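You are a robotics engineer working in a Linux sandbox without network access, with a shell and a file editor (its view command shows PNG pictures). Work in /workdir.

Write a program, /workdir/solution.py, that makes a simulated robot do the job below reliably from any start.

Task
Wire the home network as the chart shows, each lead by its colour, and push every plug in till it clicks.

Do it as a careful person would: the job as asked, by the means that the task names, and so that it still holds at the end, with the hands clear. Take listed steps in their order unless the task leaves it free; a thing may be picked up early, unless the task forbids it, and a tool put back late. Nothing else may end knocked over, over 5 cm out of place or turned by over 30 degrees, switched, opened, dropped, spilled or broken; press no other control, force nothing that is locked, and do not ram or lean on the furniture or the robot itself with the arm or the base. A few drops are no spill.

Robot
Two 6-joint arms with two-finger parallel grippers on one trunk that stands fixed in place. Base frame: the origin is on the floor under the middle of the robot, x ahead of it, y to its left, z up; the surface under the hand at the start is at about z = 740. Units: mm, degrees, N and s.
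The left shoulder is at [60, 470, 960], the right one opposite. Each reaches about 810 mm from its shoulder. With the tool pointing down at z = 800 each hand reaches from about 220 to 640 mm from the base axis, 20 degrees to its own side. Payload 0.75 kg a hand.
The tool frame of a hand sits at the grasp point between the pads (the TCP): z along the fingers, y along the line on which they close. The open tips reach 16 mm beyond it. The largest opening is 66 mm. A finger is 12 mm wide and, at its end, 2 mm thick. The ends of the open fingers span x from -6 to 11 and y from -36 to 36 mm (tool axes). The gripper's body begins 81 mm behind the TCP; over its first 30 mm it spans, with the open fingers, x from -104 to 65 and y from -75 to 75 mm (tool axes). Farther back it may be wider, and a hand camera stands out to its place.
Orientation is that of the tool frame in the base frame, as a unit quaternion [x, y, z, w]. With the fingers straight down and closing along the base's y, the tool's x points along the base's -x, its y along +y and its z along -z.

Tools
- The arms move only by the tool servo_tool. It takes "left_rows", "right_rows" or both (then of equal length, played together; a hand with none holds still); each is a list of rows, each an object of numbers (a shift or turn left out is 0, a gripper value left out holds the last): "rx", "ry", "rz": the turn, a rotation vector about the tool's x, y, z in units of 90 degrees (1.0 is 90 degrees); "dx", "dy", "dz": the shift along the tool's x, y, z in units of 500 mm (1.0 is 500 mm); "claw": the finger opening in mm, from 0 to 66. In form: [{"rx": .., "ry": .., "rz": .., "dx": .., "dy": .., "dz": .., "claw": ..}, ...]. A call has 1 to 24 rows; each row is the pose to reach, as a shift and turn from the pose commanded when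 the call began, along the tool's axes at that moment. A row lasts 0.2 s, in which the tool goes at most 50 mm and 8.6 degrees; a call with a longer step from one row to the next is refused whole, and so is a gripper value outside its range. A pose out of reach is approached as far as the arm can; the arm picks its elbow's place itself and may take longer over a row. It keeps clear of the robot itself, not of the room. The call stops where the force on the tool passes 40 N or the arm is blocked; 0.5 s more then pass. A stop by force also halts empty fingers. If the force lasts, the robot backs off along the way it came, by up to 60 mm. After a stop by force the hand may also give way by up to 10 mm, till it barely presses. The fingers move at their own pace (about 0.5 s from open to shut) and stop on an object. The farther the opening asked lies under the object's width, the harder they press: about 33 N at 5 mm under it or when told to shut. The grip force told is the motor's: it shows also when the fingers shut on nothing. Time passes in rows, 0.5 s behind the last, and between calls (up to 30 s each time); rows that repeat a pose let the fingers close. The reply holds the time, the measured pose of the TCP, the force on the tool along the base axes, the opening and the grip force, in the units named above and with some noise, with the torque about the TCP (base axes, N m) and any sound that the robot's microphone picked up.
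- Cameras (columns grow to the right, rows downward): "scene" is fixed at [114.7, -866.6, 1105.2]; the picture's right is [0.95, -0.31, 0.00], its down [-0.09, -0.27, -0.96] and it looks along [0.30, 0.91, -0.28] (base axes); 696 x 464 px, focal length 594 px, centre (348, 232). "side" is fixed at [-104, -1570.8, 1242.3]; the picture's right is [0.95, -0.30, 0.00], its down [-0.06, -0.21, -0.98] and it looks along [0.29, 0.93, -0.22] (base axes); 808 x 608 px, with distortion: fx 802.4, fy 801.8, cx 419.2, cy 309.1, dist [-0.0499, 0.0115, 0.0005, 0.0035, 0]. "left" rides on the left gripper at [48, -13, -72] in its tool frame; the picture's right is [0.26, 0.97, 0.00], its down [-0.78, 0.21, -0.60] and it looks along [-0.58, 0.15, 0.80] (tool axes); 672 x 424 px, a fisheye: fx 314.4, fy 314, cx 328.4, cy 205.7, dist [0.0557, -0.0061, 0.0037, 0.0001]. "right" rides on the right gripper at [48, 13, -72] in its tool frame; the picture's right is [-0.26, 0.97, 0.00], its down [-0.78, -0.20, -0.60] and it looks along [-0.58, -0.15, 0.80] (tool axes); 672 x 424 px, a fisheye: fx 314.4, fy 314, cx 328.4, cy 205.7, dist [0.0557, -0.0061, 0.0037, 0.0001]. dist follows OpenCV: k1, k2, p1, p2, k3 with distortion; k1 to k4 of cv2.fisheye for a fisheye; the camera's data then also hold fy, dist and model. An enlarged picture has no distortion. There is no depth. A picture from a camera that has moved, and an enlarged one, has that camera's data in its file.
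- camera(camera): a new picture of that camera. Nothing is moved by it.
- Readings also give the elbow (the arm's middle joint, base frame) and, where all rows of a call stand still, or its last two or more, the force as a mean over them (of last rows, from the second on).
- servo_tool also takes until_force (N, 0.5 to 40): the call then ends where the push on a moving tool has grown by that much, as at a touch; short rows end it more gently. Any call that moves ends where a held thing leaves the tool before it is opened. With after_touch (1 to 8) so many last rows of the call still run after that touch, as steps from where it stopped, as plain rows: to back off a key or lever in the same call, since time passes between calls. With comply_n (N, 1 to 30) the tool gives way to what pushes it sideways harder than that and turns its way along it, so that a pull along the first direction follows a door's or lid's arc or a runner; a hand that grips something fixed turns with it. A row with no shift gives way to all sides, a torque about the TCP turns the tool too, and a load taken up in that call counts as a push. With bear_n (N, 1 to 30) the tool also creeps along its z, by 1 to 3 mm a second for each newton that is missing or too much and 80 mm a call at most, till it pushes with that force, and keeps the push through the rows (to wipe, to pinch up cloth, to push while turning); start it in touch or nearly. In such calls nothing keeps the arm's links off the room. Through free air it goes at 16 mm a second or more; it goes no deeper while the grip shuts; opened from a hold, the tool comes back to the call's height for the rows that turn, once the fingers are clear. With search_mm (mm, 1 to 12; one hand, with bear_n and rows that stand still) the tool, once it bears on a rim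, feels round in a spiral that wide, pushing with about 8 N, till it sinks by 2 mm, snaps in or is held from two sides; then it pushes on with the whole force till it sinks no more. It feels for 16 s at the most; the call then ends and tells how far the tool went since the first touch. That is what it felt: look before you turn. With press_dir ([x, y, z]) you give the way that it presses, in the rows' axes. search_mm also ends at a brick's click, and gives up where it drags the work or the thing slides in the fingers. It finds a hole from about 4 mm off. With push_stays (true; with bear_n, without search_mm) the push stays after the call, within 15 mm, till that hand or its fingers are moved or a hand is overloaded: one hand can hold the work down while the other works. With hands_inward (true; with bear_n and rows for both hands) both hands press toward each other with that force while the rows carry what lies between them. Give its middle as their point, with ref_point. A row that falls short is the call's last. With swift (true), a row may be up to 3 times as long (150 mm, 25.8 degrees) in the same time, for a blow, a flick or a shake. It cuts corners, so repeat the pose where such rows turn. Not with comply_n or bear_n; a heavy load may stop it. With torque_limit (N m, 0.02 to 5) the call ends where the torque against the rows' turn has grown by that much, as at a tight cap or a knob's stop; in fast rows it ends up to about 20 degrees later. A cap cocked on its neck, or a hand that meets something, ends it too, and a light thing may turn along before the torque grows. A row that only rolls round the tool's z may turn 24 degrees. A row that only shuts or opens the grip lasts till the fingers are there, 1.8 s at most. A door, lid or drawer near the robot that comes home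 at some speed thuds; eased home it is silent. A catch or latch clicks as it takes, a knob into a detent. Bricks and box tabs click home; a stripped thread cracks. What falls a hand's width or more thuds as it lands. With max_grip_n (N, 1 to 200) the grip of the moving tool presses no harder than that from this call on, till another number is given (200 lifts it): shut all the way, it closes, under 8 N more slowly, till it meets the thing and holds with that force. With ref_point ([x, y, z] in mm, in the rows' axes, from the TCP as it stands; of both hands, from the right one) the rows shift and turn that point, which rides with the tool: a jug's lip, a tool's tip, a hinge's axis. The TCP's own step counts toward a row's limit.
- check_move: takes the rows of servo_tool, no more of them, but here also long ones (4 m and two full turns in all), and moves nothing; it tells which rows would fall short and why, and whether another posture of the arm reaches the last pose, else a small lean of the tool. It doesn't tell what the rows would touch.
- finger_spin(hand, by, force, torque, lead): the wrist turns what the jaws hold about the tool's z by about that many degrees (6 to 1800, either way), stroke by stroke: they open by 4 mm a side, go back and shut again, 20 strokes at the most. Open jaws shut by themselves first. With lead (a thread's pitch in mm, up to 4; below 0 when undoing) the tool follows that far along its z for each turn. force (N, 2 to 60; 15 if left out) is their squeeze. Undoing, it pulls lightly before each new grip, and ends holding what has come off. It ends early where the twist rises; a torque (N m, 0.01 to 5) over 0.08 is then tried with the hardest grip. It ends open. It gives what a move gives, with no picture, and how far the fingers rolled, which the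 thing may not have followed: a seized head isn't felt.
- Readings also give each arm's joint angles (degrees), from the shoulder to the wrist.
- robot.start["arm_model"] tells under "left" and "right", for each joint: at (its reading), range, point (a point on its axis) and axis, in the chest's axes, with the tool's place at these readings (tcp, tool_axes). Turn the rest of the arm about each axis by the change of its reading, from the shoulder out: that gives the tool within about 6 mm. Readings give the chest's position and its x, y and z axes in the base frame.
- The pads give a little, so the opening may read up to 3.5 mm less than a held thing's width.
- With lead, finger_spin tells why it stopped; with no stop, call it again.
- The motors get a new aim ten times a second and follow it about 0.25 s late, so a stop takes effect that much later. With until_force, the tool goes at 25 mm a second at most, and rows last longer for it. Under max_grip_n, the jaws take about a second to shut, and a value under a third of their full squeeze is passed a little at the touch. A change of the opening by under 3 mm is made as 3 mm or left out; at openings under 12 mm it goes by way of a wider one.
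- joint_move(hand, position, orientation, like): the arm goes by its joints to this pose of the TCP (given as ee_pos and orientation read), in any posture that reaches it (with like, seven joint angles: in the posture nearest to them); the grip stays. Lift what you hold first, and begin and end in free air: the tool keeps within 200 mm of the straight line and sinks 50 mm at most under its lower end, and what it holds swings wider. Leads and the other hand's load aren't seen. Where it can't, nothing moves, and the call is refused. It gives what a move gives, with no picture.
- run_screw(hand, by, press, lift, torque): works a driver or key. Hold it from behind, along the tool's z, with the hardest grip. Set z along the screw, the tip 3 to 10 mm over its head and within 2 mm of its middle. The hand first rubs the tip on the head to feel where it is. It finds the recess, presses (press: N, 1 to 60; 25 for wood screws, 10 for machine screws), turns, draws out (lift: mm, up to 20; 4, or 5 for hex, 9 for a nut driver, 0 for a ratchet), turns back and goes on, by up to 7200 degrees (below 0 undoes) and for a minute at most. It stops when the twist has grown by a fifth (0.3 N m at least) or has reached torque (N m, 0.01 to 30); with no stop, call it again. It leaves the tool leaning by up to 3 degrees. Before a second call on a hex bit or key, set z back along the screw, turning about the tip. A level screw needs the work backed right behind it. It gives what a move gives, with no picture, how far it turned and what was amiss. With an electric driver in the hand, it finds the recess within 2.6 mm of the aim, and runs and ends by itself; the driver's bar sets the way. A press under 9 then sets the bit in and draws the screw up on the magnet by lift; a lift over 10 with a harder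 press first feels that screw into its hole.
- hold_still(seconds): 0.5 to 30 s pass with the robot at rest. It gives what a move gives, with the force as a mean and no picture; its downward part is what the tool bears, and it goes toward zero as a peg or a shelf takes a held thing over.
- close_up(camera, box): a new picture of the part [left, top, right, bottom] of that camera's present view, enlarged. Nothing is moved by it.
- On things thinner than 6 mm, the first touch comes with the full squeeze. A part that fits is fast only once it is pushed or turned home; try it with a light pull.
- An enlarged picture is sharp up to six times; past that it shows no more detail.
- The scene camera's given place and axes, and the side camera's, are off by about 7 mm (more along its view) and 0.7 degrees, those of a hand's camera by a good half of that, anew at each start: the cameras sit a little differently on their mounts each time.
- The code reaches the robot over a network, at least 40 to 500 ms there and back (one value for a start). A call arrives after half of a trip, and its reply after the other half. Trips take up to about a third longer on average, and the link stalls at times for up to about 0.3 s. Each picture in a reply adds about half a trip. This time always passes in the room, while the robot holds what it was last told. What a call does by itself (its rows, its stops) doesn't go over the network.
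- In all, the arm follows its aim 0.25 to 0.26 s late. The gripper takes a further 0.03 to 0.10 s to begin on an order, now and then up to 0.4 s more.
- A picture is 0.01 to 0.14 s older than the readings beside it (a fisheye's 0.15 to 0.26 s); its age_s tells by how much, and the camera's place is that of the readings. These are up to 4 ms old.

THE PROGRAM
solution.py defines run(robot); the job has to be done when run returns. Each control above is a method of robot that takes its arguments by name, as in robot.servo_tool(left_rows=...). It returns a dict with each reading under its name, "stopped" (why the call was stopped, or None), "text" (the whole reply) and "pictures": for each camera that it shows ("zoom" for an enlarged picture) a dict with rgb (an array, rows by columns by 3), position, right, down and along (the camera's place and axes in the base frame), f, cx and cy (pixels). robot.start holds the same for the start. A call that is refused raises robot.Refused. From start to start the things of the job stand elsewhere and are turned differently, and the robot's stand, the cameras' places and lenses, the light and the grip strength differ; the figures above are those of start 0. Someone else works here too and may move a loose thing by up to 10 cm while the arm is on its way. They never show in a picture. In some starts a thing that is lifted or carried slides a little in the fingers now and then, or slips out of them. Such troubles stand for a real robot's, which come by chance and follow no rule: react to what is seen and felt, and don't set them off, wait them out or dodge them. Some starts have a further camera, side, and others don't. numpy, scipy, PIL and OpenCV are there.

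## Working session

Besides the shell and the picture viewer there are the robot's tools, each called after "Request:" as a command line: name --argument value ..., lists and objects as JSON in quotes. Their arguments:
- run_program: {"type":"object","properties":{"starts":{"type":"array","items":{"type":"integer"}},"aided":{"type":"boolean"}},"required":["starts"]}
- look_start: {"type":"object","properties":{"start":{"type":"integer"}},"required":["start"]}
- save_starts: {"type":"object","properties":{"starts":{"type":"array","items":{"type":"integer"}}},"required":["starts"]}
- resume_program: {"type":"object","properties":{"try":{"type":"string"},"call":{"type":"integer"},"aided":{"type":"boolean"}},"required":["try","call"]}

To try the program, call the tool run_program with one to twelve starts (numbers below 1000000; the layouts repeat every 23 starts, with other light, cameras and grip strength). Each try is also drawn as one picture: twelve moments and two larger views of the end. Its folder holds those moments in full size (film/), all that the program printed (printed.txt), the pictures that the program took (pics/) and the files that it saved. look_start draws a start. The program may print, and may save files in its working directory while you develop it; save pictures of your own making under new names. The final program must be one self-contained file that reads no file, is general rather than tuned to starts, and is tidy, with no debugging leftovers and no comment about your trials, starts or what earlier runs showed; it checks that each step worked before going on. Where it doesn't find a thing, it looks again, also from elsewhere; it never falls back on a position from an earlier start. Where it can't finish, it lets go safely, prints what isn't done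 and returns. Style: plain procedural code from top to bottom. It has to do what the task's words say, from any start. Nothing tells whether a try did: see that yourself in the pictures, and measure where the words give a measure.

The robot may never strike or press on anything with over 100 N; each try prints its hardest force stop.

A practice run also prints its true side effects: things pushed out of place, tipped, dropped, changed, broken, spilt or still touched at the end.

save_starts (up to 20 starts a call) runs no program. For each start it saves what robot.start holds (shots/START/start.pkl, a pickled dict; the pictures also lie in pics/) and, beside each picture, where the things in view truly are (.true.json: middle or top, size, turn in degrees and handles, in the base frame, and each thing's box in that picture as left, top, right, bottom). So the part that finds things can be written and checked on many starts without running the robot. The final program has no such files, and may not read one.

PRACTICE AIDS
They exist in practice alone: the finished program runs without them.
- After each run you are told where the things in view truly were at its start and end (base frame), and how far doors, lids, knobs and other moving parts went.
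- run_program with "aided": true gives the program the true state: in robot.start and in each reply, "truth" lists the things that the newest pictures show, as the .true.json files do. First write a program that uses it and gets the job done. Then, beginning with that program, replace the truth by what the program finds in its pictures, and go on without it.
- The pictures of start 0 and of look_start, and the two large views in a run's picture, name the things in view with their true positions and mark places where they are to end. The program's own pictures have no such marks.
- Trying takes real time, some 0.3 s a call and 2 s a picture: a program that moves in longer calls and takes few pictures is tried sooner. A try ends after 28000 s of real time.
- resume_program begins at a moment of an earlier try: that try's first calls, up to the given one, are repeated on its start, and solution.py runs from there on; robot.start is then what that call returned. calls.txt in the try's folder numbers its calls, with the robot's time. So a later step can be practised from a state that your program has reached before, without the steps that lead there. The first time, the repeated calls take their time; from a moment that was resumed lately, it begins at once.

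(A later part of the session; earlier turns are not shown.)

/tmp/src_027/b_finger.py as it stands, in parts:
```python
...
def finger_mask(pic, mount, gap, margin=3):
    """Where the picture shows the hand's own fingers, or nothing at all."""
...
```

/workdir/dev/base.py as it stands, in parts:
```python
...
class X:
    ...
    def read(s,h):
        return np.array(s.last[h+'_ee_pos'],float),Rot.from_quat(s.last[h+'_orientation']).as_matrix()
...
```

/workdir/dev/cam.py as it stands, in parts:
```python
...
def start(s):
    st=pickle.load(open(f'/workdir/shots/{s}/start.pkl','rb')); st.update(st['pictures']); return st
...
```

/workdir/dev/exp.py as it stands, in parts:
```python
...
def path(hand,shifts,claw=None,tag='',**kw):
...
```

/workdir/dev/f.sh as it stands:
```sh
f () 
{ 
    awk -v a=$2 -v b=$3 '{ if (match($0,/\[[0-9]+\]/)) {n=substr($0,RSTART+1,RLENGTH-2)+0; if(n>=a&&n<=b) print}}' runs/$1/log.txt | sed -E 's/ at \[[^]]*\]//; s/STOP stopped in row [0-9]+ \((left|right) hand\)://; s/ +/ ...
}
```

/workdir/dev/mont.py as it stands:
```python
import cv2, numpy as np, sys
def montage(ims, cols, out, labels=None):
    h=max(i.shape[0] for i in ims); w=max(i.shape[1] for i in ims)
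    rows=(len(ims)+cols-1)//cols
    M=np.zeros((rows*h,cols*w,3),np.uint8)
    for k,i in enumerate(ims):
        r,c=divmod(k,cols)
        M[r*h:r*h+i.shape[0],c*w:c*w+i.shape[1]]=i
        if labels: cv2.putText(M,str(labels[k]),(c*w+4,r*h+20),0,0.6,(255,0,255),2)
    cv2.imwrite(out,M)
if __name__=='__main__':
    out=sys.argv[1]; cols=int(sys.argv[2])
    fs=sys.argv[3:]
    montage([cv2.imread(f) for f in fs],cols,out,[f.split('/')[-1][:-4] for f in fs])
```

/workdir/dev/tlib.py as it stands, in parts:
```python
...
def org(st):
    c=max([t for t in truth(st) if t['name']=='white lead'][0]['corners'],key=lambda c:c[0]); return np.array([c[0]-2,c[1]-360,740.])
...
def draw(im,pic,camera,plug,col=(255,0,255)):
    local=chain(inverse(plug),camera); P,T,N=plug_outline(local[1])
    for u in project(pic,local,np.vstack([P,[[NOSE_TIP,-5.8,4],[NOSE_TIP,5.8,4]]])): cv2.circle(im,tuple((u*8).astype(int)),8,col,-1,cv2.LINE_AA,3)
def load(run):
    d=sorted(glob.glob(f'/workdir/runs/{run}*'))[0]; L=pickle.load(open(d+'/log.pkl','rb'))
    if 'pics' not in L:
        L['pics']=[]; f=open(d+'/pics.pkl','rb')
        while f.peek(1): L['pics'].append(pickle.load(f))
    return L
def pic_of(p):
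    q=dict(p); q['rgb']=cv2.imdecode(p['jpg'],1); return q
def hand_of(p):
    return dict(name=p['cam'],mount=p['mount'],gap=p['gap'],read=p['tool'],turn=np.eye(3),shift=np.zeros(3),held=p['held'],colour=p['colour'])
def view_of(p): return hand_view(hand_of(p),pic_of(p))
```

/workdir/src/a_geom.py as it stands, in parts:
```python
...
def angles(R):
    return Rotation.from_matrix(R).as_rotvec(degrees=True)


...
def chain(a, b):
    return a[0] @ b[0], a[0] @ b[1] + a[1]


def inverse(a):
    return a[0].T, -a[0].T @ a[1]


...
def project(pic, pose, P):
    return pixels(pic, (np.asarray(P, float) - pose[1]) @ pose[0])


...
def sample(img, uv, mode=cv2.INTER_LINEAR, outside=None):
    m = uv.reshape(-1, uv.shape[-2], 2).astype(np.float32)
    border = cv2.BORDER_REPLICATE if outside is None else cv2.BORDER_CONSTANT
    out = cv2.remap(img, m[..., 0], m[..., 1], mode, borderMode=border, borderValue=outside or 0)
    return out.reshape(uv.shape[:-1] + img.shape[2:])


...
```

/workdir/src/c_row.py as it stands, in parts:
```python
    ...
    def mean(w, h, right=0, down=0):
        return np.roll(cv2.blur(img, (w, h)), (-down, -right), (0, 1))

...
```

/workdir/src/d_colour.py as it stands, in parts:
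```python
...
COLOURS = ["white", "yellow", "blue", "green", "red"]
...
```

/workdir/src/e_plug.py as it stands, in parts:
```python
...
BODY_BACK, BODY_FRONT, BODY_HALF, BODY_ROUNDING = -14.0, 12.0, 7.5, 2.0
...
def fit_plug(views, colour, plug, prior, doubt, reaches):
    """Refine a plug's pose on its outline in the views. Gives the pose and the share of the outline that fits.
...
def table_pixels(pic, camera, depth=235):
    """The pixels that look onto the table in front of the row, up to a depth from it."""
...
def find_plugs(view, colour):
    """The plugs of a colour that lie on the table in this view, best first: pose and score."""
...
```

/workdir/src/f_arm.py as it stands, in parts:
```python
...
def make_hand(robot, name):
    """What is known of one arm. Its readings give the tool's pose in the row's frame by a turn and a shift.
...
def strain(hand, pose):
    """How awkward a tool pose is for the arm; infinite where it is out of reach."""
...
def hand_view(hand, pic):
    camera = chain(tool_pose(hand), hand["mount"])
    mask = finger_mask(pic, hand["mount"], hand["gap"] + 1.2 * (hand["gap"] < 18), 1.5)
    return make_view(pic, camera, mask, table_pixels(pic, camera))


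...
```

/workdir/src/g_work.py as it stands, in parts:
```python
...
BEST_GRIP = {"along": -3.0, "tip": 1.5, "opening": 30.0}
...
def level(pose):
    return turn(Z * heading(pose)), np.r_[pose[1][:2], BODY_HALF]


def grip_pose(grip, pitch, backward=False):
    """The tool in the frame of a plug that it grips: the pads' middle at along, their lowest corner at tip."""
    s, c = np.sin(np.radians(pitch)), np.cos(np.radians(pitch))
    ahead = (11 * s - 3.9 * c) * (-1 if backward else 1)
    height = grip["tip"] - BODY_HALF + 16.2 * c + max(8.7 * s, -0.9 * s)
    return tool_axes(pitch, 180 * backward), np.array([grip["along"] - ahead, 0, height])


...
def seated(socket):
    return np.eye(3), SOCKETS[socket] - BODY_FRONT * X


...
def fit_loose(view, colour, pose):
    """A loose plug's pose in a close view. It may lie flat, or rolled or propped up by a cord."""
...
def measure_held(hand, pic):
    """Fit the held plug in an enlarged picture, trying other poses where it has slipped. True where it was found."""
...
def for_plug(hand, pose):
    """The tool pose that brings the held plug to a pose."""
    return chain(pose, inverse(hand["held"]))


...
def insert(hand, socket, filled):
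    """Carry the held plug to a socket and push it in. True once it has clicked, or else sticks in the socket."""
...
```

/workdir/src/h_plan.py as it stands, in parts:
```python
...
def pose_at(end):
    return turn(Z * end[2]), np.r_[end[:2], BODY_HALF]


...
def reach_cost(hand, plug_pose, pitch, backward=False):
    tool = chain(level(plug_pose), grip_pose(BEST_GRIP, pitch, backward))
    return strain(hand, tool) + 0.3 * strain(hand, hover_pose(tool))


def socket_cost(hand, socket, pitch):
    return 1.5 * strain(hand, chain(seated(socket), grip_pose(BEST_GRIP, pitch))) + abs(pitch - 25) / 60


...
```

```bash
cd /workdir && cat src/d_colour.py; grep -l "hover_over white@\[.* 1[0-9]\.[0-9]*\]" runs/0{28,29,30,38}_start*/log.txt; python3 - <<'E'
import sys,re; sys.path.insert(0,'/workdir/dev')
from tlib import *
P=load('038_start2042')['pics']
ims=[];lab=[]
for p in P:
    if int(p['tag']) in (37,1319,1432,1483):
        v=view_of(p); pic=v['pic']
        fs=find_plugs(v,'white')
        f=fs[0]; pose=f['pose']
        flat,share=fit_plug([v],'white',pose,level(pose),np.array([5,5,1.5,5,4,8]),(2.0,1.2,0.7,0.7))
        best=fit_loose(v,'white',pose)
        print(p['tag'],f['score'],f['share'],pose[1],'flat',flat[1],angles(flat[0]),share,'best',best[1],angles(best[0]))
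        im=pic['rgb'][:,:,::-1].copy(); draw(im,pic,v['camera'],flat); draw(im,pic,v['camera'],best,(0,255,0))
        ims.append(cv2.resize(im,(400,400),interpolation=cv2.INTER_AREA)); lab.append(str(p['tag']))
        h=np.clip(v['hue']['white']*160,0,255).astype(np.uint8); ims.append(cv2.resize(cv2.cvtColor(h,cv2.COLOR_GRAY2BGR),(400,400),interpolation=cv2.INTER_AREA)); lab.append('hue')
montage(ims,4,'/workdir/viz/a.png',lab)
E
```

```text
# The leads and their plugs, as the hand cameras see them.
COLOURS = ["white", "yellow", "blue", "green", "red"]


def lead_strengths(rgb, table):
    """For each lead colour a picture that is near 0 on the table and near 1 on that lead; and the brightness."""
    img = rgb.astype(np.float32)
    wood = img[table & (img[..., 0] > img[..., 1]) & (img[..., 1] > 1.08 * img[..., 2])]
    if len(wood) < 500:
        wood = img[table] if table.any() else img.reshape(-1, 3)
    wood = np.median(wood[wood[:, 1] >= np.median(wood[:, 1])], axis=0) + 1
    r, g, b = np.moveaxis(img / wood, 2, 0)
    headroom = float(np.clip((255 / wood[2] - 1) / 0.9, 0.22, 1))
    gain = 1 / max(headroom, 0.6)
    lead = {"white": np.minimum(b - r, 2.5 * (r - 0.42 * b)) / (0.55 * headroom),
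            "yellow": np.maximum(np.minimum(r, g) - b - 2.2 * np.maximum(r - g, 0), -0.05) * gain / 0.62,
            "blue": np.minimum(b - 1.6 * r, 1.6 * (b - g)) * gain / 1.1 + 0.15,
            "green": np.minimum(g - r, 2.0 * (g - b)) * gain / 0.65,
            "red": (r - np.maximum(g, b)) * gain / 0.7}
    return lead, np.maximum(np.maximum(r, g), b)


runs/038_start2042/log.txt
37 1.1538832187652588 0.9803921568627451 [-49.44 227.71   7.83] flat [-49.71 227.69   8.16] [-0.39 -0.88 -3.69] 0.9803921568627451 best [-49.71 227.69   8.16] [-0.39 -0.88 -3.69]
1319 1.2078111171722412 0.6585464095211228 [-56.53 126.52   7.89] flat [-58.15 127.09   9.45] [ -3.85  -4.74 -31.55] 0.7424679701808213 best [-60.67 127.89  11.71] [ -4.48 -14.21 -32.51]
1432 0.3092944622039795 0.7843137254901961 [-67.79 237.78   7.77] flat [-67.86 237.81   8.55] [-1.93 -3.15 -0.88] 0.7647058823529411 best [-68.93 237.54  12.78] [  0.57 -12.24  -1.28]
1483 1.0608080625534058 0.7058823529411765 [-82.58 238.12   7.84] flat [-83.06 238.16   9.08] [-2.09 -3.53 -7.96] 0.7843137254901961 best [-85.77 238.18  12.82] [ 0.29 -9.98 -7.49]
```

View /workdir/viz/a.png

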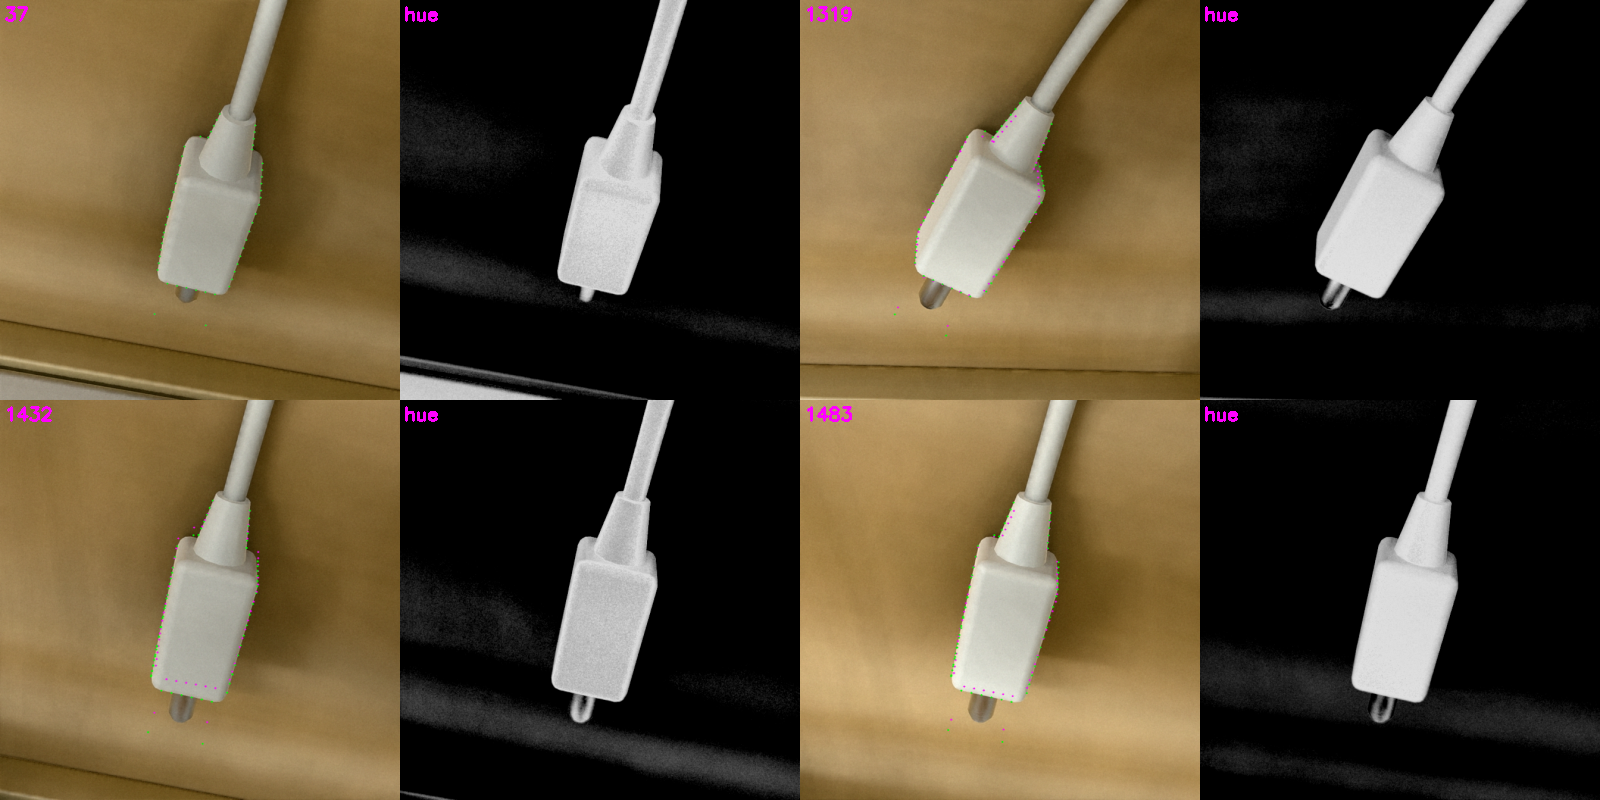

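```bash
cd /workdir && source dev/f.sh; f 038_start2042 1483 1693 150 | grep -E "pick_up|hover_over|held|fit_to|carries|put_down <|enter|push_home|close_on" | head -80; python3 - <<'E'
import sys,re; sys.path.insert(0,'/workdir/dev')
from tlib import *
L=load('038_start2042'); P=L['pics']
print(L.keys())
for p in P:
    if int(p['tag']) in (52,1335,1448,1543):
        h=hand_of(p); h['colour']='white'
        measure_held(h,pic_of(p))
        R,q=for_plug(h,seated(0))
        front = np.linspace([-0.9, 0, 16.2], [-29, 0, -60], 30) @ R.T + q
        print(p['tag'],h['gap'],'pitch',np.degrees(np.arcsin(R[0,2])),'frontmax',front[front[:,2]<61.6,0].max(),'tip',front[0],'lowest',min(front[0,2],(R@[8.7,0,16.2]+q)[2]))
E
```

```text
 [1483] < hover_over white@[-81.9 238. 9.4] h-9
 [1492] < close_on True
 [1493] < pick_up True
 [1494] held True <[-87.9 239.6 37.5] [-0.1 -4. -9. ]> 
 [1494] < carries_cord True
 [1523] > pick_up left white@[-58.9 237. 7.6] h-9 20 False [4,1,5,8,7,3,6,2]
 [1529] < hover_over white@[-61.8 237. 12.5] h-8
 [1536] < close_on True
 [1537] < pick_up True
 [1538] held True <[-65.3 239.2 37.6] [ -0.2 -13.7 -7.3]> 
 [1538] < carries_cord False
 [1543] held True <[-61.4 238.8 64.9] [-1. -1.6 -0.3]> 
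 [1543] < fit_to_insert False
 [1572] > pick_up left white@[-83.9 236.5 7.6] h-9 20 False [4,1,5,8,7,3,6,2]
 [1578] < hover_over white@[-82.5 236.8 9.2] h-8
 [1587] < close_on True
 [1588] < pick_up True
 [1589] held True <[-89.4 239.6 36.9] [ 0.5 -4.3 -8.1]> 
 [1589] < carries_cord True
 [1615] > pick_up left white@[-59.5 236.4 7.6] h-9 20 False [4,1,5,8,7,3,6,2]
 [1622] < hover_over white@[-62.5 236.9 12.2] h-8
 [1630] < close_on True
 [1631] < pick_up True
 [1632] held True <[-66.1 238.9 38.5] [ -0.3 -13. -8.2]> 
 [1632] < carries_cord False
 [1637] held True <[-61.7 237.9 64.6] [-0.9 -1.6 -0.5]> 
 [1637] < fit_to_insert True
 [1641] held True <[-32.9 240.9 32.1] [0.3 0.6 0.6]> 
 [1641] < fit_to_insert True
 [1641] > enter left 0 0
 [1646] < enter True
 [1646] > push_home left
 [1653] < push_home True
dict_keys(['O', 'pics'])
52 13.8 pitch 19.963338651799738 frontmax -7.7876250751798555 tip [ -7.94 240.    29.25] lowest 25.969419725466178
1335 13.8 pitch 4.362678008914405 frontmax 0.050338225392133396 tip [ -9.14 239.91  26.7 ] lowest 25.96699629336018
1448 13.8 pitch 5.285709822206979 frontmax -3.1149610730376462 tip [-11.06 239.91  30.16] lowest 29.27875645123014
1543 13.8 pitch 4.8183705473867935 frontmax -0.8235468333093365 tip [ -9.76 239.97  27.67] lowest 26.862991365712233
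```

```bash
cd /workdir && python3 - <<'E'
import glob,re
rows=[]
for d in sorted(glob.glob('runs/0[23][089]_start*/log.txt')):
    if not re.search(r'runs/0(29|30|38)',d): continue
    L=open(d).read().split('\n'); last=None; pk=None; hov=None; first=None
    for i,l in enumerate(L):
        if '> pick_up' in l: pk=l; first=None
        if '< hover_over' in l: hov=l
        if '] grip [' in l: gr=l
        if 'held ' in l and '<[' in l:
            last=l
            if first is None: first=l
        m=re.search(r'gap ([0-9.]+)',l)
        if m: gap=m[1]
        if 'fit_to_insert False' in l:
            p=re.search(r'pick_up (\w+) (\w+)@.*h(-?\d+) (-?\d+) ',pk)
            g=lambda s: re.search(r'\] \[(.*)\]>',s)[1].split()
            print(d[5:-8],re.search(r'\[(\d+)\]',l)[1],p[1],p[2],'pitch',p[4],'hoverz',re.search(r'([-0-9.]+) *\] h',hov)[1],re.search(r'grip (.*\]\])',gr)[1],'first',g(first),'last',g(last),'gap',gap)
E
```

```text
029_start106 343 right green pitch 25 hoverz 7. [3.38,[13.0, 5.5, 22.0]] first ['-1.1', '2.2', '-0.7'] last ['0.5', '0.3', '-0.'] gap 13.9
029_start107 955 left green pitch 40 hoverz 6.7 [4.26,[13.0, 5.5, 22.0]] first ['0.6', '1.4', '37.2'] last ['0.3', '0.3', '0.1'] gap 13.9
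029_start108 896 right red pitch 20 hoverz 6.7 [0.00,[-3.0, 1.5, 30.0]] first ['-1.4', '-0.3', '-23.4'] last ['0.8', '-30.6', '0.8'] gap 14.0
029_start108 940 right green pitch 20 hoverz 6.1 [1.08,[-0.5, 5.5, 22.0]] first ['-1.4', '-0.1', '-31.1'] last ['0.7', '0.3', '0.1'] gap 14.0
029_start108 1082 right blue pitch 25 hoverz 10. [0.00,[-3.0, 1.5, 30.0]] first ['-1.3', '-0.5', '-42.3'] last ['-0.6', '-20.2', '-1.1'] gap 14.0
029_start108 1240 right red pitch 20 hoverz 6.8 [0.00,[-3.0, 1.5, 30.0]] first ['-3.1', '-3.', '-41.9'] last ['0.4', '-3.1', '0.4'] gap 14.0
029_start111 624 right red pitch 20 hoverz 7.2 [0.00,[-3.0, 1.5, 30.0]] first ['5.', '-14.9', '35.9'] last ['0.7', '1.6', '0.4'] gap 13.7
029_start111 717 right red pitch 30 hoverz 7.2 [0.00,[-3.0, 1.5, 30.0]] first ['-0.6', '0.9', '21.6'] last ['0.3', '-27.1', '-1.9'] gap 14.1
030_start115 788 right green pitch 25 hoverz 7. [1.46,[-6.0, 1.5, 22.0]] first ['-1.', '1.', '-11.5'] last ['0.2', '-0.1', '-0.5'] gap 13.8
030_start116 558 left yellow pitch 25 hoverz 6.5 [0.00,[-3.0, 1.5, 30.0]] first ['1.4', '1.6', '0.4'] last ['-0.7', '-24.5', '1.6'] gap 13.9
030_start116 667 right green pitch 25 hoverz 7.1 [3.72,[-3.0, 1.5, 30.0]] first ['-1.4', '-0.7', '-3.2'] last ['1.6', '-0.5', '0.1'] gap 13.8
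030_start116 994 left yellow pitch 35 hoverz 7.7 [0.00,[-3.0, 1.5, 30.0]] first ['1.2', '0.9', '9.4'] last ['-0.2', '-39.4', '-0.5'] gap 13.9
030_start117 698 left green pitch 40 hoverz 7.6 [3.55,[13.0, 5.5, 22.0]] first ['1.3', '-1.3', '42.6'] last ['0.2', '-0.1', '0.'] gap 13.8
030_start122 1004 right green pitch 20 hoverz 6.3 [2.70,[-6.0, 1.5, 22.0]] first ['-1.7', '1.', '-25.5'] last ['0.8', '0.5', '0.1'] gap 13.6
030_start123 999 right green pitch 25 hoverz 7.4 [2.35,[-6.0, 1.5, 22.0]] first ['-1.4', '-0.1', '0.8'] last ['0.8', '-0.2', '0.4'] gap 13.7
038_start105812 720 right red pitch 25 hoverz 7.1 [4.10,[-0.5, 1.5, 30.0]] first ['0.3', '0.8', '44.'] last ['0.4', '-2.3', '0.1'] gap 13.8
038_start2005 756 left yellow pitch 25 hoverz 6.6 [3.03,[13.0, 1.5, 30.0]] first ['1.3', '2.1', '-41.1'] last ['-0.5', '0.3', '-0.1'] gap 13.8
038_start2025 841 right green pitch 25 hoverz 7.9 [2.50,[-6.0, 1.5, 30.0]] first ['-9.7', '-10.7', '-59.1'] last ['1.6', '1.1', '0.8'] gap 13.9
038_start2033 902 right red pitch 35 hoverz 9.1 [3.76,[13.0, 1.5, 22.0]] first ['-0.5', '-3.5', '-5.8'] last ['-0.1', '-3.2', '-0.2'] gap 13.8
038_start2033 1120 right green pitch 30 hoverz 12.9 [2.99,[7.0, 5.5, 30.0]] first ['-0.6', '-9.6', '-2.7'] last ['0.9', '0.3', '0.3'] gap 13.8
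038_start2042 413 left yellow pitch 25 hoverz 7.9 [4.47,[13.0, 1.5, 22.0]] first ['4.3', '6.7', '-53.3'] last ['-0.8', '-0.', '1.'] gap 13.8
038_start2042 1335 left white pitch 20 hoverz 11.7 [0.00,[-3.0, 1.5, 30.0]] first ['-3.5', '-13.8', '-32.4'] last ['-1.', '-0.1', '1.'] gap 13.8
038_start2042 1448 left white pitch 20 hoverz 12.7 [0.00,[-3.0, 1.5, 30.0]] first ['0.3', '-13.1', '-0.6'] last ['-0.6', '-2.3', '-0.1'] gap 13.8
038_start2042 1543 left white pitch 20 hoverz 12.5 [0.00,[-3.0, 1.5, 30.0]] first ['-0.2', '-13.7', '-7.3'] last ['-1.', '-1.6', '-0.3'] gap 13.8
038_start2049 564 right green pitch 25 hoverz 7.1 [2.85,[13.0, 1.5, 30.0]] first ['-1.1', '1.4', '-4.1'] last ['0.8', '-0.6', '-0.4'] gap 13.8
038_start2073 627 left green pitch 40 hoverz 7.3 [0.20,[-3.0, 1.5, 22.0]] first ['0.2', '0.', '30.6'] last ['0.3', '-0.1', '-0.'] gap 13.9
038_start2073 734 left yellow pitch 25 hoverz 8.1 [0.00,[-3.0, 1.5, 30.0]] first ['1.4', '1.4', '9.5'] last ['-0.4', '-0.4', '0.'] gap 13.9
```

```bash
cd /workdir && python3 - <<'E'
import sys,re; sys.path.insert(0,'/workdir/dev')
from tlib import *
class Rb: pass
for s in (2042,2005,2033):
    rb=Rb(); rb.start=start(s)
    h=make_hand(rb,'left'); O=org(s); h['shift']=-O
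    print(s,O)
    for k in (0,1,2):
        print(' socket',k,[round(socket_cost(h,k,p),2) for p in (5,10,15,20,25,30,35,40)])
    for x in (-60,-85):
        print(' reach',x,[round(reach_cost(h,pose_at([x,237,-8]),p),2) for p in (10,15,20,25,30,35,40)],[round(strain(h,chain(pose_at([x,237,-8]),grip_pose(BEST_GRIP,p))),2) for p in (10,15,20,25,30,35,40)])
E
```

```text
2042 [475.  85. 740.]
 socket 0 [0.33, 0.25, 0.17, np.float64(0.18), np.float64(0.69), np.float64(1.25), np.float64(2.58), np.float64(4.72)]
 socket 1 [0.33, 0.25, 0.17, 0.08, np.float64(0.06), np.float64(0.31), np.float64(0.56), np.float64(1.76)]
 socket 2 [0.33, 0.25, 0.17, 0.08, 0.0, 0.08, 0.17, np.float64(0.26)]
 reach -60 [0.0, np.float64(0.31), np.float64(1.23), np.float64(2.15), np.float64(4.67), np.float64(inf), np.float64(inf)] [0.0, np.float64(0.31), np.float64(1.18), np.float64(1.91), np.float64(4.3), inf, inf]
 reach -85 [np.float64(0.03), np.float64(0.56), np.float64(1.55), np.float64(2.67), np.float64(4.94), np.float64(inf), np.float64(inf)] [np.float64(0.03), np.float64(0.56), np.float64(1.46), np.float64(2.42), np.float64(4.58), inf, inf]
2005 [525. -15. 740.]
 socket 0 [0.33, 0.25, 0.17, 0.08, 0.0, 0.08, np.float64(0.18), np.float64(0.43)]
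 socket 1 [0.33, 0.25, 0.17, 0.08, 0.0, 0.08, 0.17, 0.25]
 socket 2 [inf, np.float64(3.13), np.float64(1.31), np.float64(0.3), 0.0, 0.08, 0.17, 0.25]
 reach -60 [0.0, 0.0, 0.0, np.float64(0.17), np.float64(0.43), np.float64(0.78), np.float64(1.96)] [0.0, 0.0, 0.0, np.float64(0.17), np.float64(0.41), np.float64(0.74), np.float64(1.8)]
 reach -85 [0.0, 0.0, np.float64(0.02), np.float64(0.25), np.float64(0.42), np.float64(0.93), np.float64(2.16)] [0.0, 0.0, np.float64(0.02), np.float64(0.25), np.float64(0.39), np.float64(0.9), np.float64(1.97)]
2033 [525.  35. 740.]
 socket 0 [0.33, 0.25, 0.17, 0.08, np.float64(0.0), np.float64(0.29), np.float64(0.56), np.float64(1.44)]
 socket 1 [0.33, 0.25, 0.17, 0.08, 0.0, 0.08, np.float64(0.17), np.float64(0.35)]
 socket 2 [np.float64(0.86), np.float64(0.25), 0.17, 0.08, 0.0, 0.08, 0.17, 0.25]
 reach -60 [0.0, 0.0, np.float64(0.15), np.float64(0.75), np.float64(1.26), np.float64(2.7), np.float64(4.52)] [0.0, 0.0, np.float64(0.15), np.float64(0.71), np.float64(1.11), np.float64(2.46), np.float64(3.95)]
 reach -85 [0.0, np.float64(0.0), np.float64(0.31), np.float64(0.93), np.float64(1.46), np.float64(3.0), np.float64(4.66)] [0.0, np.float64(0.0), np.float64(0.31), np.float64(0.87), np.float64(1.31), np.float64(2.75), np.float64(4.08)]
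```

```bash
cd /workdir && source dev/f.sh; f 038_start2042 1484 1494 150 | tail -22; python3 - <<'E'
import sys,re; sys.path.insert(0,'/workdir/dev')
from tlib import *
L=load('038_start2042'); P=L['pics']
for p in P:
    if int(p['tag']) in (48,1330,1443,1494,1538,1589):
        h=hand_of(p); h['colour']='white'; pic=pic_of(p)
        measure_held(h,pic); view=hand_view(h,pic)
        top = np.array([[x, y, BODY_HALF] for x in range(-13, 12, 2) for y in range(-5, 6, 2)], float)
        uv = project(pic, chain(inverse(h["held"]), h["mount"]), top)
        print(p['tag'],h['gap'],{c:round(float((sample(view["soft"][c], uv[None])[0]>0.35).mean()),2) for c in COLOURS})
E
```

```text
 [1484] . l d [0. 0. 0.] F [ 0.3 -0.2 0.8] gap 29.8 
 [1485] . l d [ 24. -1.4 -31.4] F [-0.9 0.2 1.7] gap 29.8 
 [1486] . l d [ 4. -4.3 2.3] F [-0.2 0.3 1.6] gap 29.8 
 [1487] . l d [-2.1 -0.4 -0.7] F [-0.1 -0.3 0.3] gap 29.8 
 [1488] . l d [-2.3 1.1 -2.3] F [ 1.1 -0.1 2.1] gap 29.8 
 [1490] . l d [ -0.6 1.7 -19.7] F [-0.7 -0.4 1.8] gap 29.8 
 [1491] . l d [-0. 0. -2.3] F [ 0.2 -0.3 1.4] gap 29.8 
 [1491] > unload left
 [1491] < unload None
 [1492] . l d [0. 0. 0.] F [ 0.5 -0.1 4.4] gap 13.8 
 [1492] < close_on True
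 [1493] . l d [ 0.9 -0.2 36. ] nose [-65.9 236.1 38. ] [ 0.1 -2.2 -8.8] F [ 1.7 -1.2 -3.7] gap 13.8 
 [1493] < pick_up True
 [1494] held True <[-87.9 239.6 37.5] [-0.1 -4. -9. ]> 
 [1494] < carries_cord True
 [1494] > put_down left <[-63.4 237.9 7.5] [ 0. 0. -9.6]> 47.96
48 13.8 {'white': 0.69, 'yellow': 0.0, 'blue': 0.0, 'green': 0.0, 'red': 0.0}
1330 13.8 {'white': 0.69, 'yellow': 0.0, 'blue': 0.0, 'green': 0.0, 'red': 0.0}
1443 14.0 {'white': 0.67, 'yellow': 0.0, 'blue': 0.0, 'green': 0.0, 'red': 0.0}
1494 13.8 {'white': 0.29, 'yellow': 0.0, 'blue': 0.22, 'green': 0.0, 'red': 0.0}
1538 13.8 {'white': 0.54, 'yellow': 0.0, 'blue': 0.0, 'green': 0.0, 'red': 0.0}
1589 13.8 {'white': 0.47, 'yellow': 0.0, 'blue': 0.22, 'green': 0.0, 'red': 0.0}
```

```bash
cd /workdir && cat > dev/t_wb.py <<'E'
import sys,re; sys.path.insert(0,'/workdir/dev')
from tlib import *
from multiprocessing import Pool
def one(d):
    name=d.split('/')[-1]; P=load(name)['pics']; txt=open(d+'/log.txt').read(); out=[]
    for colour in ('white','blue'):
        ms=list(re.finditer(r'\[(\d+)\] < hover_over '+colour+r'@\[ *([-0-9.]+) +([-0-9.]+) +([-0-9.]+) *\] h(-?\d+)',txt))
        for m in ms[:2]:
            for p in P:
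                if int(p['tag']) in (int(m[1]),):
                    pic=pic_of(p); h=hand_of(p); cam=chain(p['tool'],p['mount']); mask=finger_mask(pic,p['mount'],p['gap']); table=table_pixels(pic,cam)&~mask
                    img=pic['rgb'].astype(np.float32)
                    wood = img[table & (img[..., 0] > img[..., 1]) & (img[..., 1] > 1.08 * img[..., 2])]
                    if len(wood)<500: wood=img[table] if table.any() else img.reshape(-1,3)
                    wood = np.median(wood[wood[:, 1] >= np.median(wood[:, 1])], axis=0) + 1
                    v=view_of(p); fs=find_plugs(v,colour)
                    if not fs: continue
                    pose=fs[0]['pose']
                    top=np.array([[x,y,BODY_HALF] for x in range(-10,9,2) for y in range(-4,5,2)],float)
                    uv=project(pic,chain(inverse(pose),cam),top); c=np.median(sample(img,uv[None])[0],axis=0)
                    n=c/wood
                    out.append(f"{name[4:]:14s} {colour:5s} wood {wood.round()} plug {c.round()} b/r {n[2]/n[0]:.2f} rawb/r {c[2]/c[0]:.2f} softblue {np.median(sample(v['soft']['blue'],uv[None])):.2f} score {fs[0]['score']:.2f}")
            break
    return out
ds=[d for r in ('029','030','038') for d in sorted(glob.glob(f'/workdir/runs/{r}_start*'))]
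with Pool(4) as p: R=[l for o in p.map(one,ds) for l in o]
for c in ('white','blue'): print('\n'.join(sorted([l for l in R if f' {c}' in l],key=lambda l:float(l.split('b/r ')[1].split()[0]))))
E
nproc; python3 dev/t_wb.py
```

```text
2
start108       white wood [256. 213. 150.] plug [255. 253. 224.] b/r 1.50 rawb/r 0.88 softblue 0.03 score 1.21
start123       white wood [246. 195. 129.] plug [248. 226. 195.] b/r 1.50 rawb/r 0.79 softblue 0.06 score 1.18
start131       white wood [256. 214. 159.] plug [255. 254. 239.] b/r 1.51 rawb/r 0.94 softblue 0.03 score 1.21
start2005      white wood [256. 238. 170.] plug [255. 255. 255.] b/r 1.51 rawb/r 1.00 softblue 0.01 score 0.70
start117       white wood [241. 198. 145.] plug [241. 232. 220.] b/r 1.52 rawb/r 0.91 softblue 0.06 score 1.15
start120       white wood [255. 207. 150.] plug [255. 248. 229.] b/r 1.53 rawb/r 0.90 softblue 0.07 score 1.23
start105812    white wood [245. 201. 137.] plug [253. 243. 217.] b/r 1.53 rawb/r 0.86 softblue 0.09 score 1.23
start2038      white wood [256. 228. 166.] plug [255. 255. 255.] b/r 1.54 rawb/r 1.00 softblue 0.06 score 1.02
start111       white wood [234. 191. 131.] plug [241. 232. 211.] b/r 1.56 rawb/r 0.88 softblue 0.12 score 1.22
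start2036      white wood [233. 184. 125.] plug [242. 224. 202.] b/r 1.56 rawb/r 0.84 softblue 0.11 score 1.22
start110       white wood [232. 191. 134.] plug [244. 236. 221.] b/r 1.57 rawb/r 0.91 softblue 0.12 score 1.23
start2033      white wood [256. 223. 161.] plug [255. 255. 255.] b/r 1.59 rawb/r 1.00 softblue 0.14 score 0.67
start122       white wood [221. 182. 122.] plug [241. 234. 213.] b/r 1.60 rawb/r 0.89 softblue 0.15 score 1.23
start2049      white wood [177. 146. 106.] plug [197. 192. 189.] b/r 1.60 rawb/r 0.96 softblue 0.16 score 1.23
start2073      white wood [229. 194. 146.] plug [237. 242. 241.] b/r 1.60 rawb/r 1.02 softblue 0.15 score 1.22
start104       white wood [201. 162. 110.] plug [221. 211. 195.] b/r 1.61 rawb/r 0.88 softblue 0.16 score 1.23
start116       white wood [191. 155. 106.] plug [206. 198. 184.] b/r 1.61 rawb/r 0.89 softblue 0.16 score 1.23
start124       white wood [199. 168. 116.] plug [209. 210. 196.] b/r 1.61 rawb/r 0.94 softblue 0.15 score 1.22
start2025      white wood [228. 184. 131.] plug [238. 231. 220.] b/r 1.61 rawb/r 0.93 softblue 0.16 score 1.22
start106       white wood [227. 180. 118.] plug [251. 236. 211.] b/r 1.62 rawb/r 0.84 softblue 0.17 score 1.23
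start118       white wood [170. 141.  96.] plug [189. 186. 173.] b/r 1.62 rawb/r 0.91 softblue 0.17 score 1.22
start105       white wood [220. 175. 122.] plug [239. 228. 216.] b/r 1.63 rawb/r 0.91 softblue 0.18 score 1.22
start109       white wood [169. 140.  98.] plug [192. 189. 181.] b/r 1.63 rawb/r 0.95 softblue 0.18 score 1.23
start113       white wood [212. 160. 104.] plug [232. 208. 185.] b/r 1.63 rawb/r 0.80 softblue 0.18 score 1.23
start114       white wood [220. 172. 116.] plug [244. 227. 209.] b/r 1.63 rawb/r 0.86 softblue 0.17 score 1.23
start2091      white wood [218. 161. 101.] plug [237. 207. 179.] b/r 1.63 rawb/r 0.76 softblue 0.18 score 1.23
start107       white wood [182. 148.  99.] plug [206. 200. 186.] b/r 1.65 rawb/r 0.90 softblue 0.21 score 1.22
start119       white wood [205. 160. 108.] plug [220. 207. 192.] b/r 1.66 rawb/r 0.87 softblue 0.20 score 1.23
start121       white wood [180. 143.  93.] plug [197. 186. 169.] b/r 1.66 rawb/r 0.86 softblue 0.21 score 1.24
start125       white wood [166. 127.  82.] plug [184. 168. 152.] b/r 1.67 rawb/r 0.82 softblue 0.22 score 1.23
start2032      white wood [226. 183. 129.] plug [255. 254. 244.] b/r 1.68 rawb/r 0.96 softblue 0.23 score 1.22
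start115       white wood [226. 177. 123.] plug [250. 238. 230.] b/r 1.69 rawb/r 0.92 softblue 0.25 score 1.23
start126       white wood [242. 205. 142.] plug [255. 255. 253.] b/r 1.69 rawb/r 0.99 softblue 0.25 score 1.22
start112       white wood [224. 183. 126.] plug [255. 254. 245.] b/r 1.71 rawb/r 0.96 softblue 0.26 score 1.23
start2013      white wood [201. 160. 107.] plug [254. 244. 232.] b/r 1.72 rawb/r 0.92 softblue 0.29 score 0.86
start2042      white wood [151. 125.  80.] plug [168. 166. 154.] b/r 1.73 rawb/r 0.92 softblue 0.28 score 1.15
start2073      blue  wood [238. 197. 156.] plug [ 76. 131. 244.] b/r 4.91 rawb/r 3.22 softblue 1.51 score 1.25
start2025      blue  wood [244. 196. 147.] plug [ 68. 126. 228.] b/r 5.61 rawb/r 3.38 softblue 1.37 score 1.25
start131       blue  wood [249. 207. 164.] plug [ 58. 118. 222.] b/r 5.80 rawb/r 3.82 softblue 1.58 score 1.25
start108       blue  wood [224. 181. 134.] plug [ 51. 103. 182.] b/r 5.98 rawb/r 3.58 softblue 1.06 score 1.25
start126       blue  wood [251. 208. 156.] plug [ 65. 130. 243.] b/r 6.06 rawb/r 3.76 softblue 1.63 score 1.25
start120       blue  wood [250. 210. 163.] plug [ 54. 114. 217.] b/r 6.21 rawb/r 4.05 softblue 1.56 score 1.25
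start122       blue  wood [220. 187. 136.] plug [ 47. 102. 186.] b/r 6.39 rawb/r 3.95 softblue 1.12 score 1.25
start110       blue  wood [245. 192. 138.] plug [ 44.  90. 167.] b/r 6.67 rawb/r 3.76 softblue 1.05 score 1.25
start115       blue  wood [235. 183. 131.] plug [ 54. 108. 204.] b/r 6.82 rawb/r 3.80 softblue 1.23 score 1.25
start119       blue  wood [255. 212. 151.] plug [ 57. 129. 237.] b/r 7.01 rawb/r 4.15 softblue 1.60 score 1.25
start116       blue  wood [212. 174. 124.] plug [ 45. 100. 185.] b/r 7.03 rawb/r 4.11 softblue 1.20 score 1.25
start117       blue  wood [244. 200. 149.] plug [ 40.  93. 176.] b/r 7.14 rawb/r 4.36 softblue 1.21 score 1.24
start112       blue  wood [236. 185. 129.] plug [ 53. 112. 207.] b/r 7.16 rawb/r 3.91 softblue 1.28 score 1.25
start114       blue  wood [215. 168. 119.] plug [ 45.  96. 182.] b/r 7.24 rawb/r 4.01 softblue 1.23 score 1.25
start2005      blue  wood [249. 214. 171.] plug [ 39.  98. 196.] b/r 7.32 rawb/r 5.03 softblue 1.51 score 1.25
start105       blue  wood [254. 209. 148.] plug [ 40.  93. 175.] b/r 7.46 rawb/r 4.35 softblue 1.19 score 1.24
start2032      blue  wood [241. 205. 155.] plug [ 48. 121. 239.] b/r 7.71 rawb/r 4.96 softblue 1.70 score 1.25
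start2038      blue  wood [220. 180. 140.] plug [ 39.  97. 195.] b/r 7.87 rawb/r 5.01 softblue 1.25 score 1.20
start111       blue  wood [227. 186. 134.] plug [ 34.  88. 167.] b/r 8.30 rawb/r 4.90 softblue 1.07 score 1.25
start2091      blue  wood [247. 193. 128.] plug [ 38.  89. 166.] b/r 8.47 rawb/r 4.39 softblue 1.11 score 1.25
start118       blue  wood [179. 150. 106.] plug [ 33.  88. 169.] b/r 8.51 rawb/r 5.04 softblue 1.33 score 1.25
start123       blue  wood [234. 187. 129.] plug [ 33.  81. 155.] b/r 8.52 rawb/r 4.70 softblue 1.03 score 1.23
start124       blue  wood [236. 194. 135.] plug [ 41. 109. 207.] b/r 8.78 rawb/r 5.02 softblue 1.31 score 1.25
start106       blue  wood [233. 197. 145.] plug [ 37. 103. 202.] b/r 8.82 rawb/r 5.49 softblue 1.38 score 1.18
start2033      blue  wood [175. 173. 141.] plug [ 36. 113. 253.] b/r 8.84 rawb/r 7.13 softblue 1.61 score 1.25
start2049      blue  wood [225. 189. 145.] plug [ 35.  98. 199.] b/r 8.88 rawb/r 5.72 softblue 1.36 score 1.25
start107       blue  wood [229. 192. 136.] plug [ 35.  97. 187.] b/r 9.13 rawb/r 5.42 softblue 1.21 score 1.25
start113       blue  wood [227. 183. 129.] plug [ 33.  89. 174.] b/r 9.13 rawb/r 5.19 softblue 1.17 score 1.25
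start125       blue  wood [220. 168. 115.] plug [ 32.  81. 155.] b/r 9.21 rawb/r 4.81 softblue 1.16 score 1.25
start105812    blue  wood [186. 145.  93.] plug [ 28.  71. 132.] b/r 9.30 rawb/r 4.65 softblue 1.22 score 1.25
start121       blue  wood [174. 145. 101.] plug [ 25.  74. 145.] b/r 9.92 rawb/r 5.76 softblue 1.25 score 1.25
start109       blue  wood [177. 151. 112.] plug [ 25.  78. 158.] b/r 9.97 rawb/r 6.31 softblue 1.23 score 1.25
start104       blue  wood [176. 144.  98.] plug [ 24.  72. 142.] b/r 10.66 rawb/r 5.93 softblue 1.27 score 1.25
start2013      blue  wood [174. 137.  93.] plug [ 25.  77. 156.] b/r 11.85 rawb/r 6.33 softblue 1.47 score 1.25
start2036      blue  wood [149. 118.  80.] plug [ 17.  56. 114.] b/r 12.53 rawb/r 6.73 softblue 1.28 score 1.25
start2042      blue  wood [175. 147. 101.] plug [ 17.  68. 136.] b/r 13.61 rawb/r 7.86 softblue 1.23 score 1.25
```

```bash
cd /workdir && python3 - <<'E'
import sys,re; sys.path.insert(0,'/workdir/dev')
from tlib import *
L=load('038_start2042'); P=L['pics']
for p in P:
    if int(p['tag']) in (48,1330,1432,1443,1494,1538,1589):
        h=hand_of(p); h['colour']='white'; pic=pic_of(p)
        cam=chain(p['tool'],p['mount']); view=hand_view(h,pic)
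        if p['held'] is None: local=chain(inverse(find_plugs(view,'white')[0]['pose']),cam)
        else: measure_held(h,pic); local=chain(inverse(h["held"]), h["mount"])
        top = np.array([[x, y, BODY_HALF] for x in range(-13, 12, 2) for y in range(-5, 6, 2)], float)
        uv = project(pic, local, top)
        img=pic['rgb'].astype(np.float32); table=table_pixels(pic,cam)&~view['mask']
        wood = img[table & (img[..., 0] > img[..., 1]) & (img[..., 1] > 1.08 * img[..., 2])]
        wood = np.median(wood[wood[:, 1] >= np.median(wood[:, 1])], axis=0) + 1
        n=sample(cv2.GaussianBlur(img,(0,0),1.5)/wood,uv[None])[0]; sb=sample(view['soft']['blue'],uv[None])[0]
        k=np.argsort(-sb)[[2,8,16,30]]
        print(p['tag'],'wood',wood,[ (n[i].round(2).tolist(),round(float(sb[i]),2)) for i in k])
E
```

```text
48 wood [159. 133.  89.] [([0.7900000214576721, 0.9399999976158142, 1.309999942779541], 0.19), ([0.7099999785423279, 0.8299999833106995, 1.1200000047683716], 0.14), ([0.6499999761581421, 0.75, 1.0099999904632568], 0.13), ([0.6399999856948853, 0.7200000286102295, 0.9300000071525574], 0.07)]
1330 wood [169. 142.  98.] [([0.8700000047683716, 1.0299999713897705, 1.4199999570846558], 0.18), ([0.9399999976158142, 1.1100000143051147, 1.5], 0.15), ([0.9300000071525574, 1.090000033378601, 1.4600000381469727], 0.13), ([0.6299999952316284, 0.7400000095367432, 0.9700000286102295], 0.11)]
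1432 wood [151. 124.  79.] [([1.1799999475479126, 1.440000057220459, 2.119999885559082], 0.36), ([1.159999966621399, 1.409999966621399, 2.0799999237060547], 0.36), ([1.1699999570846558, 1.4199999570846558, 2.0899999141693115], 0.35), ([1.1799999475479126, 1.4299999475479126, 2.0999999046325684], 0.34)]
1443 wood [163. 136.  89.] [([0.8100000023841858, 0.9700000286102295, 1.399999976158142], 0.25), ([0.7099999785423279, 0.8600000143051147, 1.2200000286102295], 0.22), ([0.6600000262260437, 0.7900000214576721, 1.1299999952316284], 0.21), ([0.6499999761581421, 0.75, 1.0299999713897705], 0.15)]
1494 wood [153. 123.  72.] [([0.7099999785423279, 0.8899999856948853, 1.4299999475479126], 0.42), ([0.7200000286102295, 0.8799999952316284, 1.4199999570846558], 0.39), ([0.6700000166893005, 0.8299999833106995, 1.2999999523162842], 0.35), ([0.6299999952316284, 0.75, 1.1299999952316284], 0.27)]
1538 wood [164. 137.  90.] [([0.8700000047683716, 1.0499999523162842, 1.5], 0.24), ([0.7400000095367432, 0.8899999856948853, 1.2799999713897705], 0.23), ([0.7599999904632568, 0.9100000262260437, 1.2899999618530273], 0.21), ([0.6600000262260437, 0.7699999809265137, 1.0499999523162842], 0.15)]
1589 wood [154. 123.  70.] [([0.7300000190734863, 0.9100000262260437, 1.4800000190734863], 0.44), ([0.6399999856948853, 0.7900000214576721, 1.2899999618530273], 0.4), ([0.6299999952316284, 0.7799999713897705, 1.2300000190734863], 0.35), ([0.6499999761581421, 0.7400000095367432, 1.090000033378601], 0.2)]
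```

```bash
cd /workdir && for r in 029 030 038; do python3 dev/sum.py $r | grep -oE "^[0-9a-z_]+:|wB![^ ]*( (rim|NOCLICK[^ ]*|UNFIT[^ ]*|INS[^ ]*|STOP[^ ]*|EMPTY[^ ]*|CORD[^ ]*))*" | tr '\n' ' ' | sed 's/ 0[23]/\n0/g'; echo; done | cut -c1-150; python3 - <<'E'
import sys,re; sys.path.insert(0,'/workdir/dev')
from tlib import *
ims=[];lab=[]
for d in [d for r in ('029','030','038') for d in sorted(glob.glob(f'/workdir/runs/{r}_start*'))]:
    txt=open(d+'/log.txt').read()
    m=re.search(r'\[(\d+)\] > enter left 0 0',txt)
    if not m: continue
    head=txt[:m.start()]; looks=re.findall(r'\[(\d+)\] look pic (\d+) left (\w+) \((\d+), ([0-9.]+)\) \[([^\]]*)\]',head)[-2:]
    print(d.split('/')[-1],[(l[0],l[2],l[3],l[4]) for l in looks],(np.array(looks[1][5].split(),float)-np.array(looks[0][5].split(),float)).round(1))
E
```

```text
029_start104: wB!
09_start105: wB!
09_start106: wB!
09_start107: wB!
09_start108: wB!
09_start109: wB!
09_start110: wB!
09_start111: wB!
09_start112: wB!
09_start113: wB!
09_start114: wB!
09_start120: wB! 
030_start115: wB!
00_start116: wB!
00_start117: wB!
00_start118: wB!
00_start119: wB!
00_start121: wB!
00_start122: wB!
00_start123: wB!
00_start124: wB!
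00_start125: wB!
00_start126: wB!
00_start131: wB! 
038_start105812: wB!
08_start2005: wB!
08_start2013: wB!
08_start2025: wB!
08_start2032: wB!
08_start2033: wB!
08_start2036: wB!
08_start2038: wB!
08_start2042: wB! rim rim rim NOCLICK@115 EMPTY@128 wB! UNFIT@1335 INS@1335 wB! UNFIT@1448 INS@1448 wB! CORD@1494 wB! UNFIT@1543 INS@1543 wB! CORD@158
08_start2049: wB!
08_start2073: wB!
08_start2091: wB! 
029_start104 [('411', 'True', '33', '0.92'), ('415', 'False', '27', '0.82')] [0. 0. 0.]
029_start105 [('183', 'True', '60', '0.86'), ('187', 'True', '32', '0.76')] [0.4 0.4 0.7]
029_start106 [('454', 'True', '59', '0.92'), ('458', 'False', '26', '0.74')] [0. 0. 0.]
029_start107 [('49', 'True', '97', '0.92'), ('53', 'True', '38', '0.83')] [-0.3 -0.3 -0.2]
029_start108 [('362', 'True', '71', '0.95'), ('366', 'True', '36', '0.78')] [0.4 0.4 0.3]
029_start109 [('706', 'False', '26', '0.9'), ('710', 'False', '23', '0.7')] [0. 0. 0.]
029_start110 [('93', 'True', '64', '0.88'), ('97', 'True', '34', '0.69')] [ 0.9 -0.1 -0.6]
029_start111 [('91', 'True', '49', '0.91'), ('95', 'False', '24', '0.75')] [0. 0. 0.]
029_start112 [('558', 'True', '73', '0.96'), ('562', 'False', '29', '0.81')] [0. 0. 0.]
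029_start113 [('84', 'True', '68', '0.89'), ('88', 'True', '35', '0.81')] [ 0.5 -0.1  0.2]
029_start114 [('50', 'True', '73', '0.96'), ('54', 'False', '29', '0.76')] [0. 0. 0.]
029_start120 [('242', 'True', '96', '0.93'), ('246', 'True', '49', '0.86')] [ 0.3  0.3 -0.5]
030_start115 [('725', 'True', '78', '0.92'), ('729', 'True', '65', '0.88')] [ 0.9 -0.3 -0.1]
030_start116 [('607', 'True', '63', '0.83'), ('611', 'False', '35', '0.57')] [0. 0. 0.]
030_start117 [('746', 'False', '22', '0.85'), ('750', 'False', '26', '0.96')] [0. 0. 0.]
030_start118 [('695', 'True', '63', '0.94'), ('699', 'True', '39', '0.71')] [ 0.3 -0.7 -0.9]
030_start119 [('826', 'False', '26', '0.93'), ('830', 'True', '31', '0.91')] [-0.6 -0.7 -0.7]
030_start121 [('557', 'False', '27', '0.96'), ('561', 'False', '24', '0.77')] [0. 0. 0.]
030_start122 [('82', 'True', '78', '0.91'), ('86', 'True', '36', '0.75')] [-0.3 -0.8  0.3]
030_start123 [('84', 'True', '57', '0.89'), ('88', 'False', '22', '0.76')] [0. 0. 0.]
030_start124 [('152', 'True', '72', '0.87'), ('156', 'True', '34', '0.76')] [ 0.5 -0.1  0.4]
030_start125 [('48', 'True', '97', '0.92'), ('52', 'True', '50', '0.82')] [ 0.3  0.9 -0.2]
030_start126 [('129', 'True', '58', '0.95'), ('133', 'False', '27', '0.96')] [0. 0. 0.]
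030_start131 [('295', 'True', '55', '0.9'), ('299', 'False', '25', '0.81')] [0. 0. 0.]
038_start105812 [('165', 'True', '99', '0.92'), ('169', 'True', '54', '0.87')] [-0.3 -0.1 -0.4]
038_start2005 [('489', 'True', '97', '0.92'), ('495', 'True', '46', '0.77')] [-0.6 -0.6 -0.8]
038_start2013 [('648', 'False', '19', '0.86'), ('652', 'False', '24', '0.92')] [0. 0. 0.]
038_start2025 [('602', 'False', '21', '0.72'), ('606', 'False', '22', '0.69')] [0. 0. 0.]
038_start2032 [('49', 'True', '78', '0.99'), ('53', 'True', '47', '0.98')] [-0.1  0.4 -0.5]
038_start2033 [('151', 'False', '22', '0.67'), ('155', 'False', '19', '0.7')] [0. 0. 0.]
038_start2036 [('156', 'True', '61', '0.9'), ('160', 'False', '22', '0.65')] [0. 0. 0.]
038_start2038 [('818', 'False', '25', '0.89'), ('822', 'True', '31', '0.94')] [ 0.6  0.1 -0.3]
038_start2042 [('52', 'True', '69', '0.93'), ('56', 'True', '35', '0.64')] [-0.2 -0.6  4. ]
038_start2049 [('609', 'True', '30', '0.91'), ('614', 'True', '30', '0.88')] [-0.4 -0.2 -0.4]
038_start2073 [('678', 'False', '25', '0.51'), ('682', 'False', '22', '0.48')] [0. 0. 0.]
038_start2091 [('792', 'False', '25', '0.83'), ('796', 'False', '18', '0.75')] [0. 0. 0.]
```

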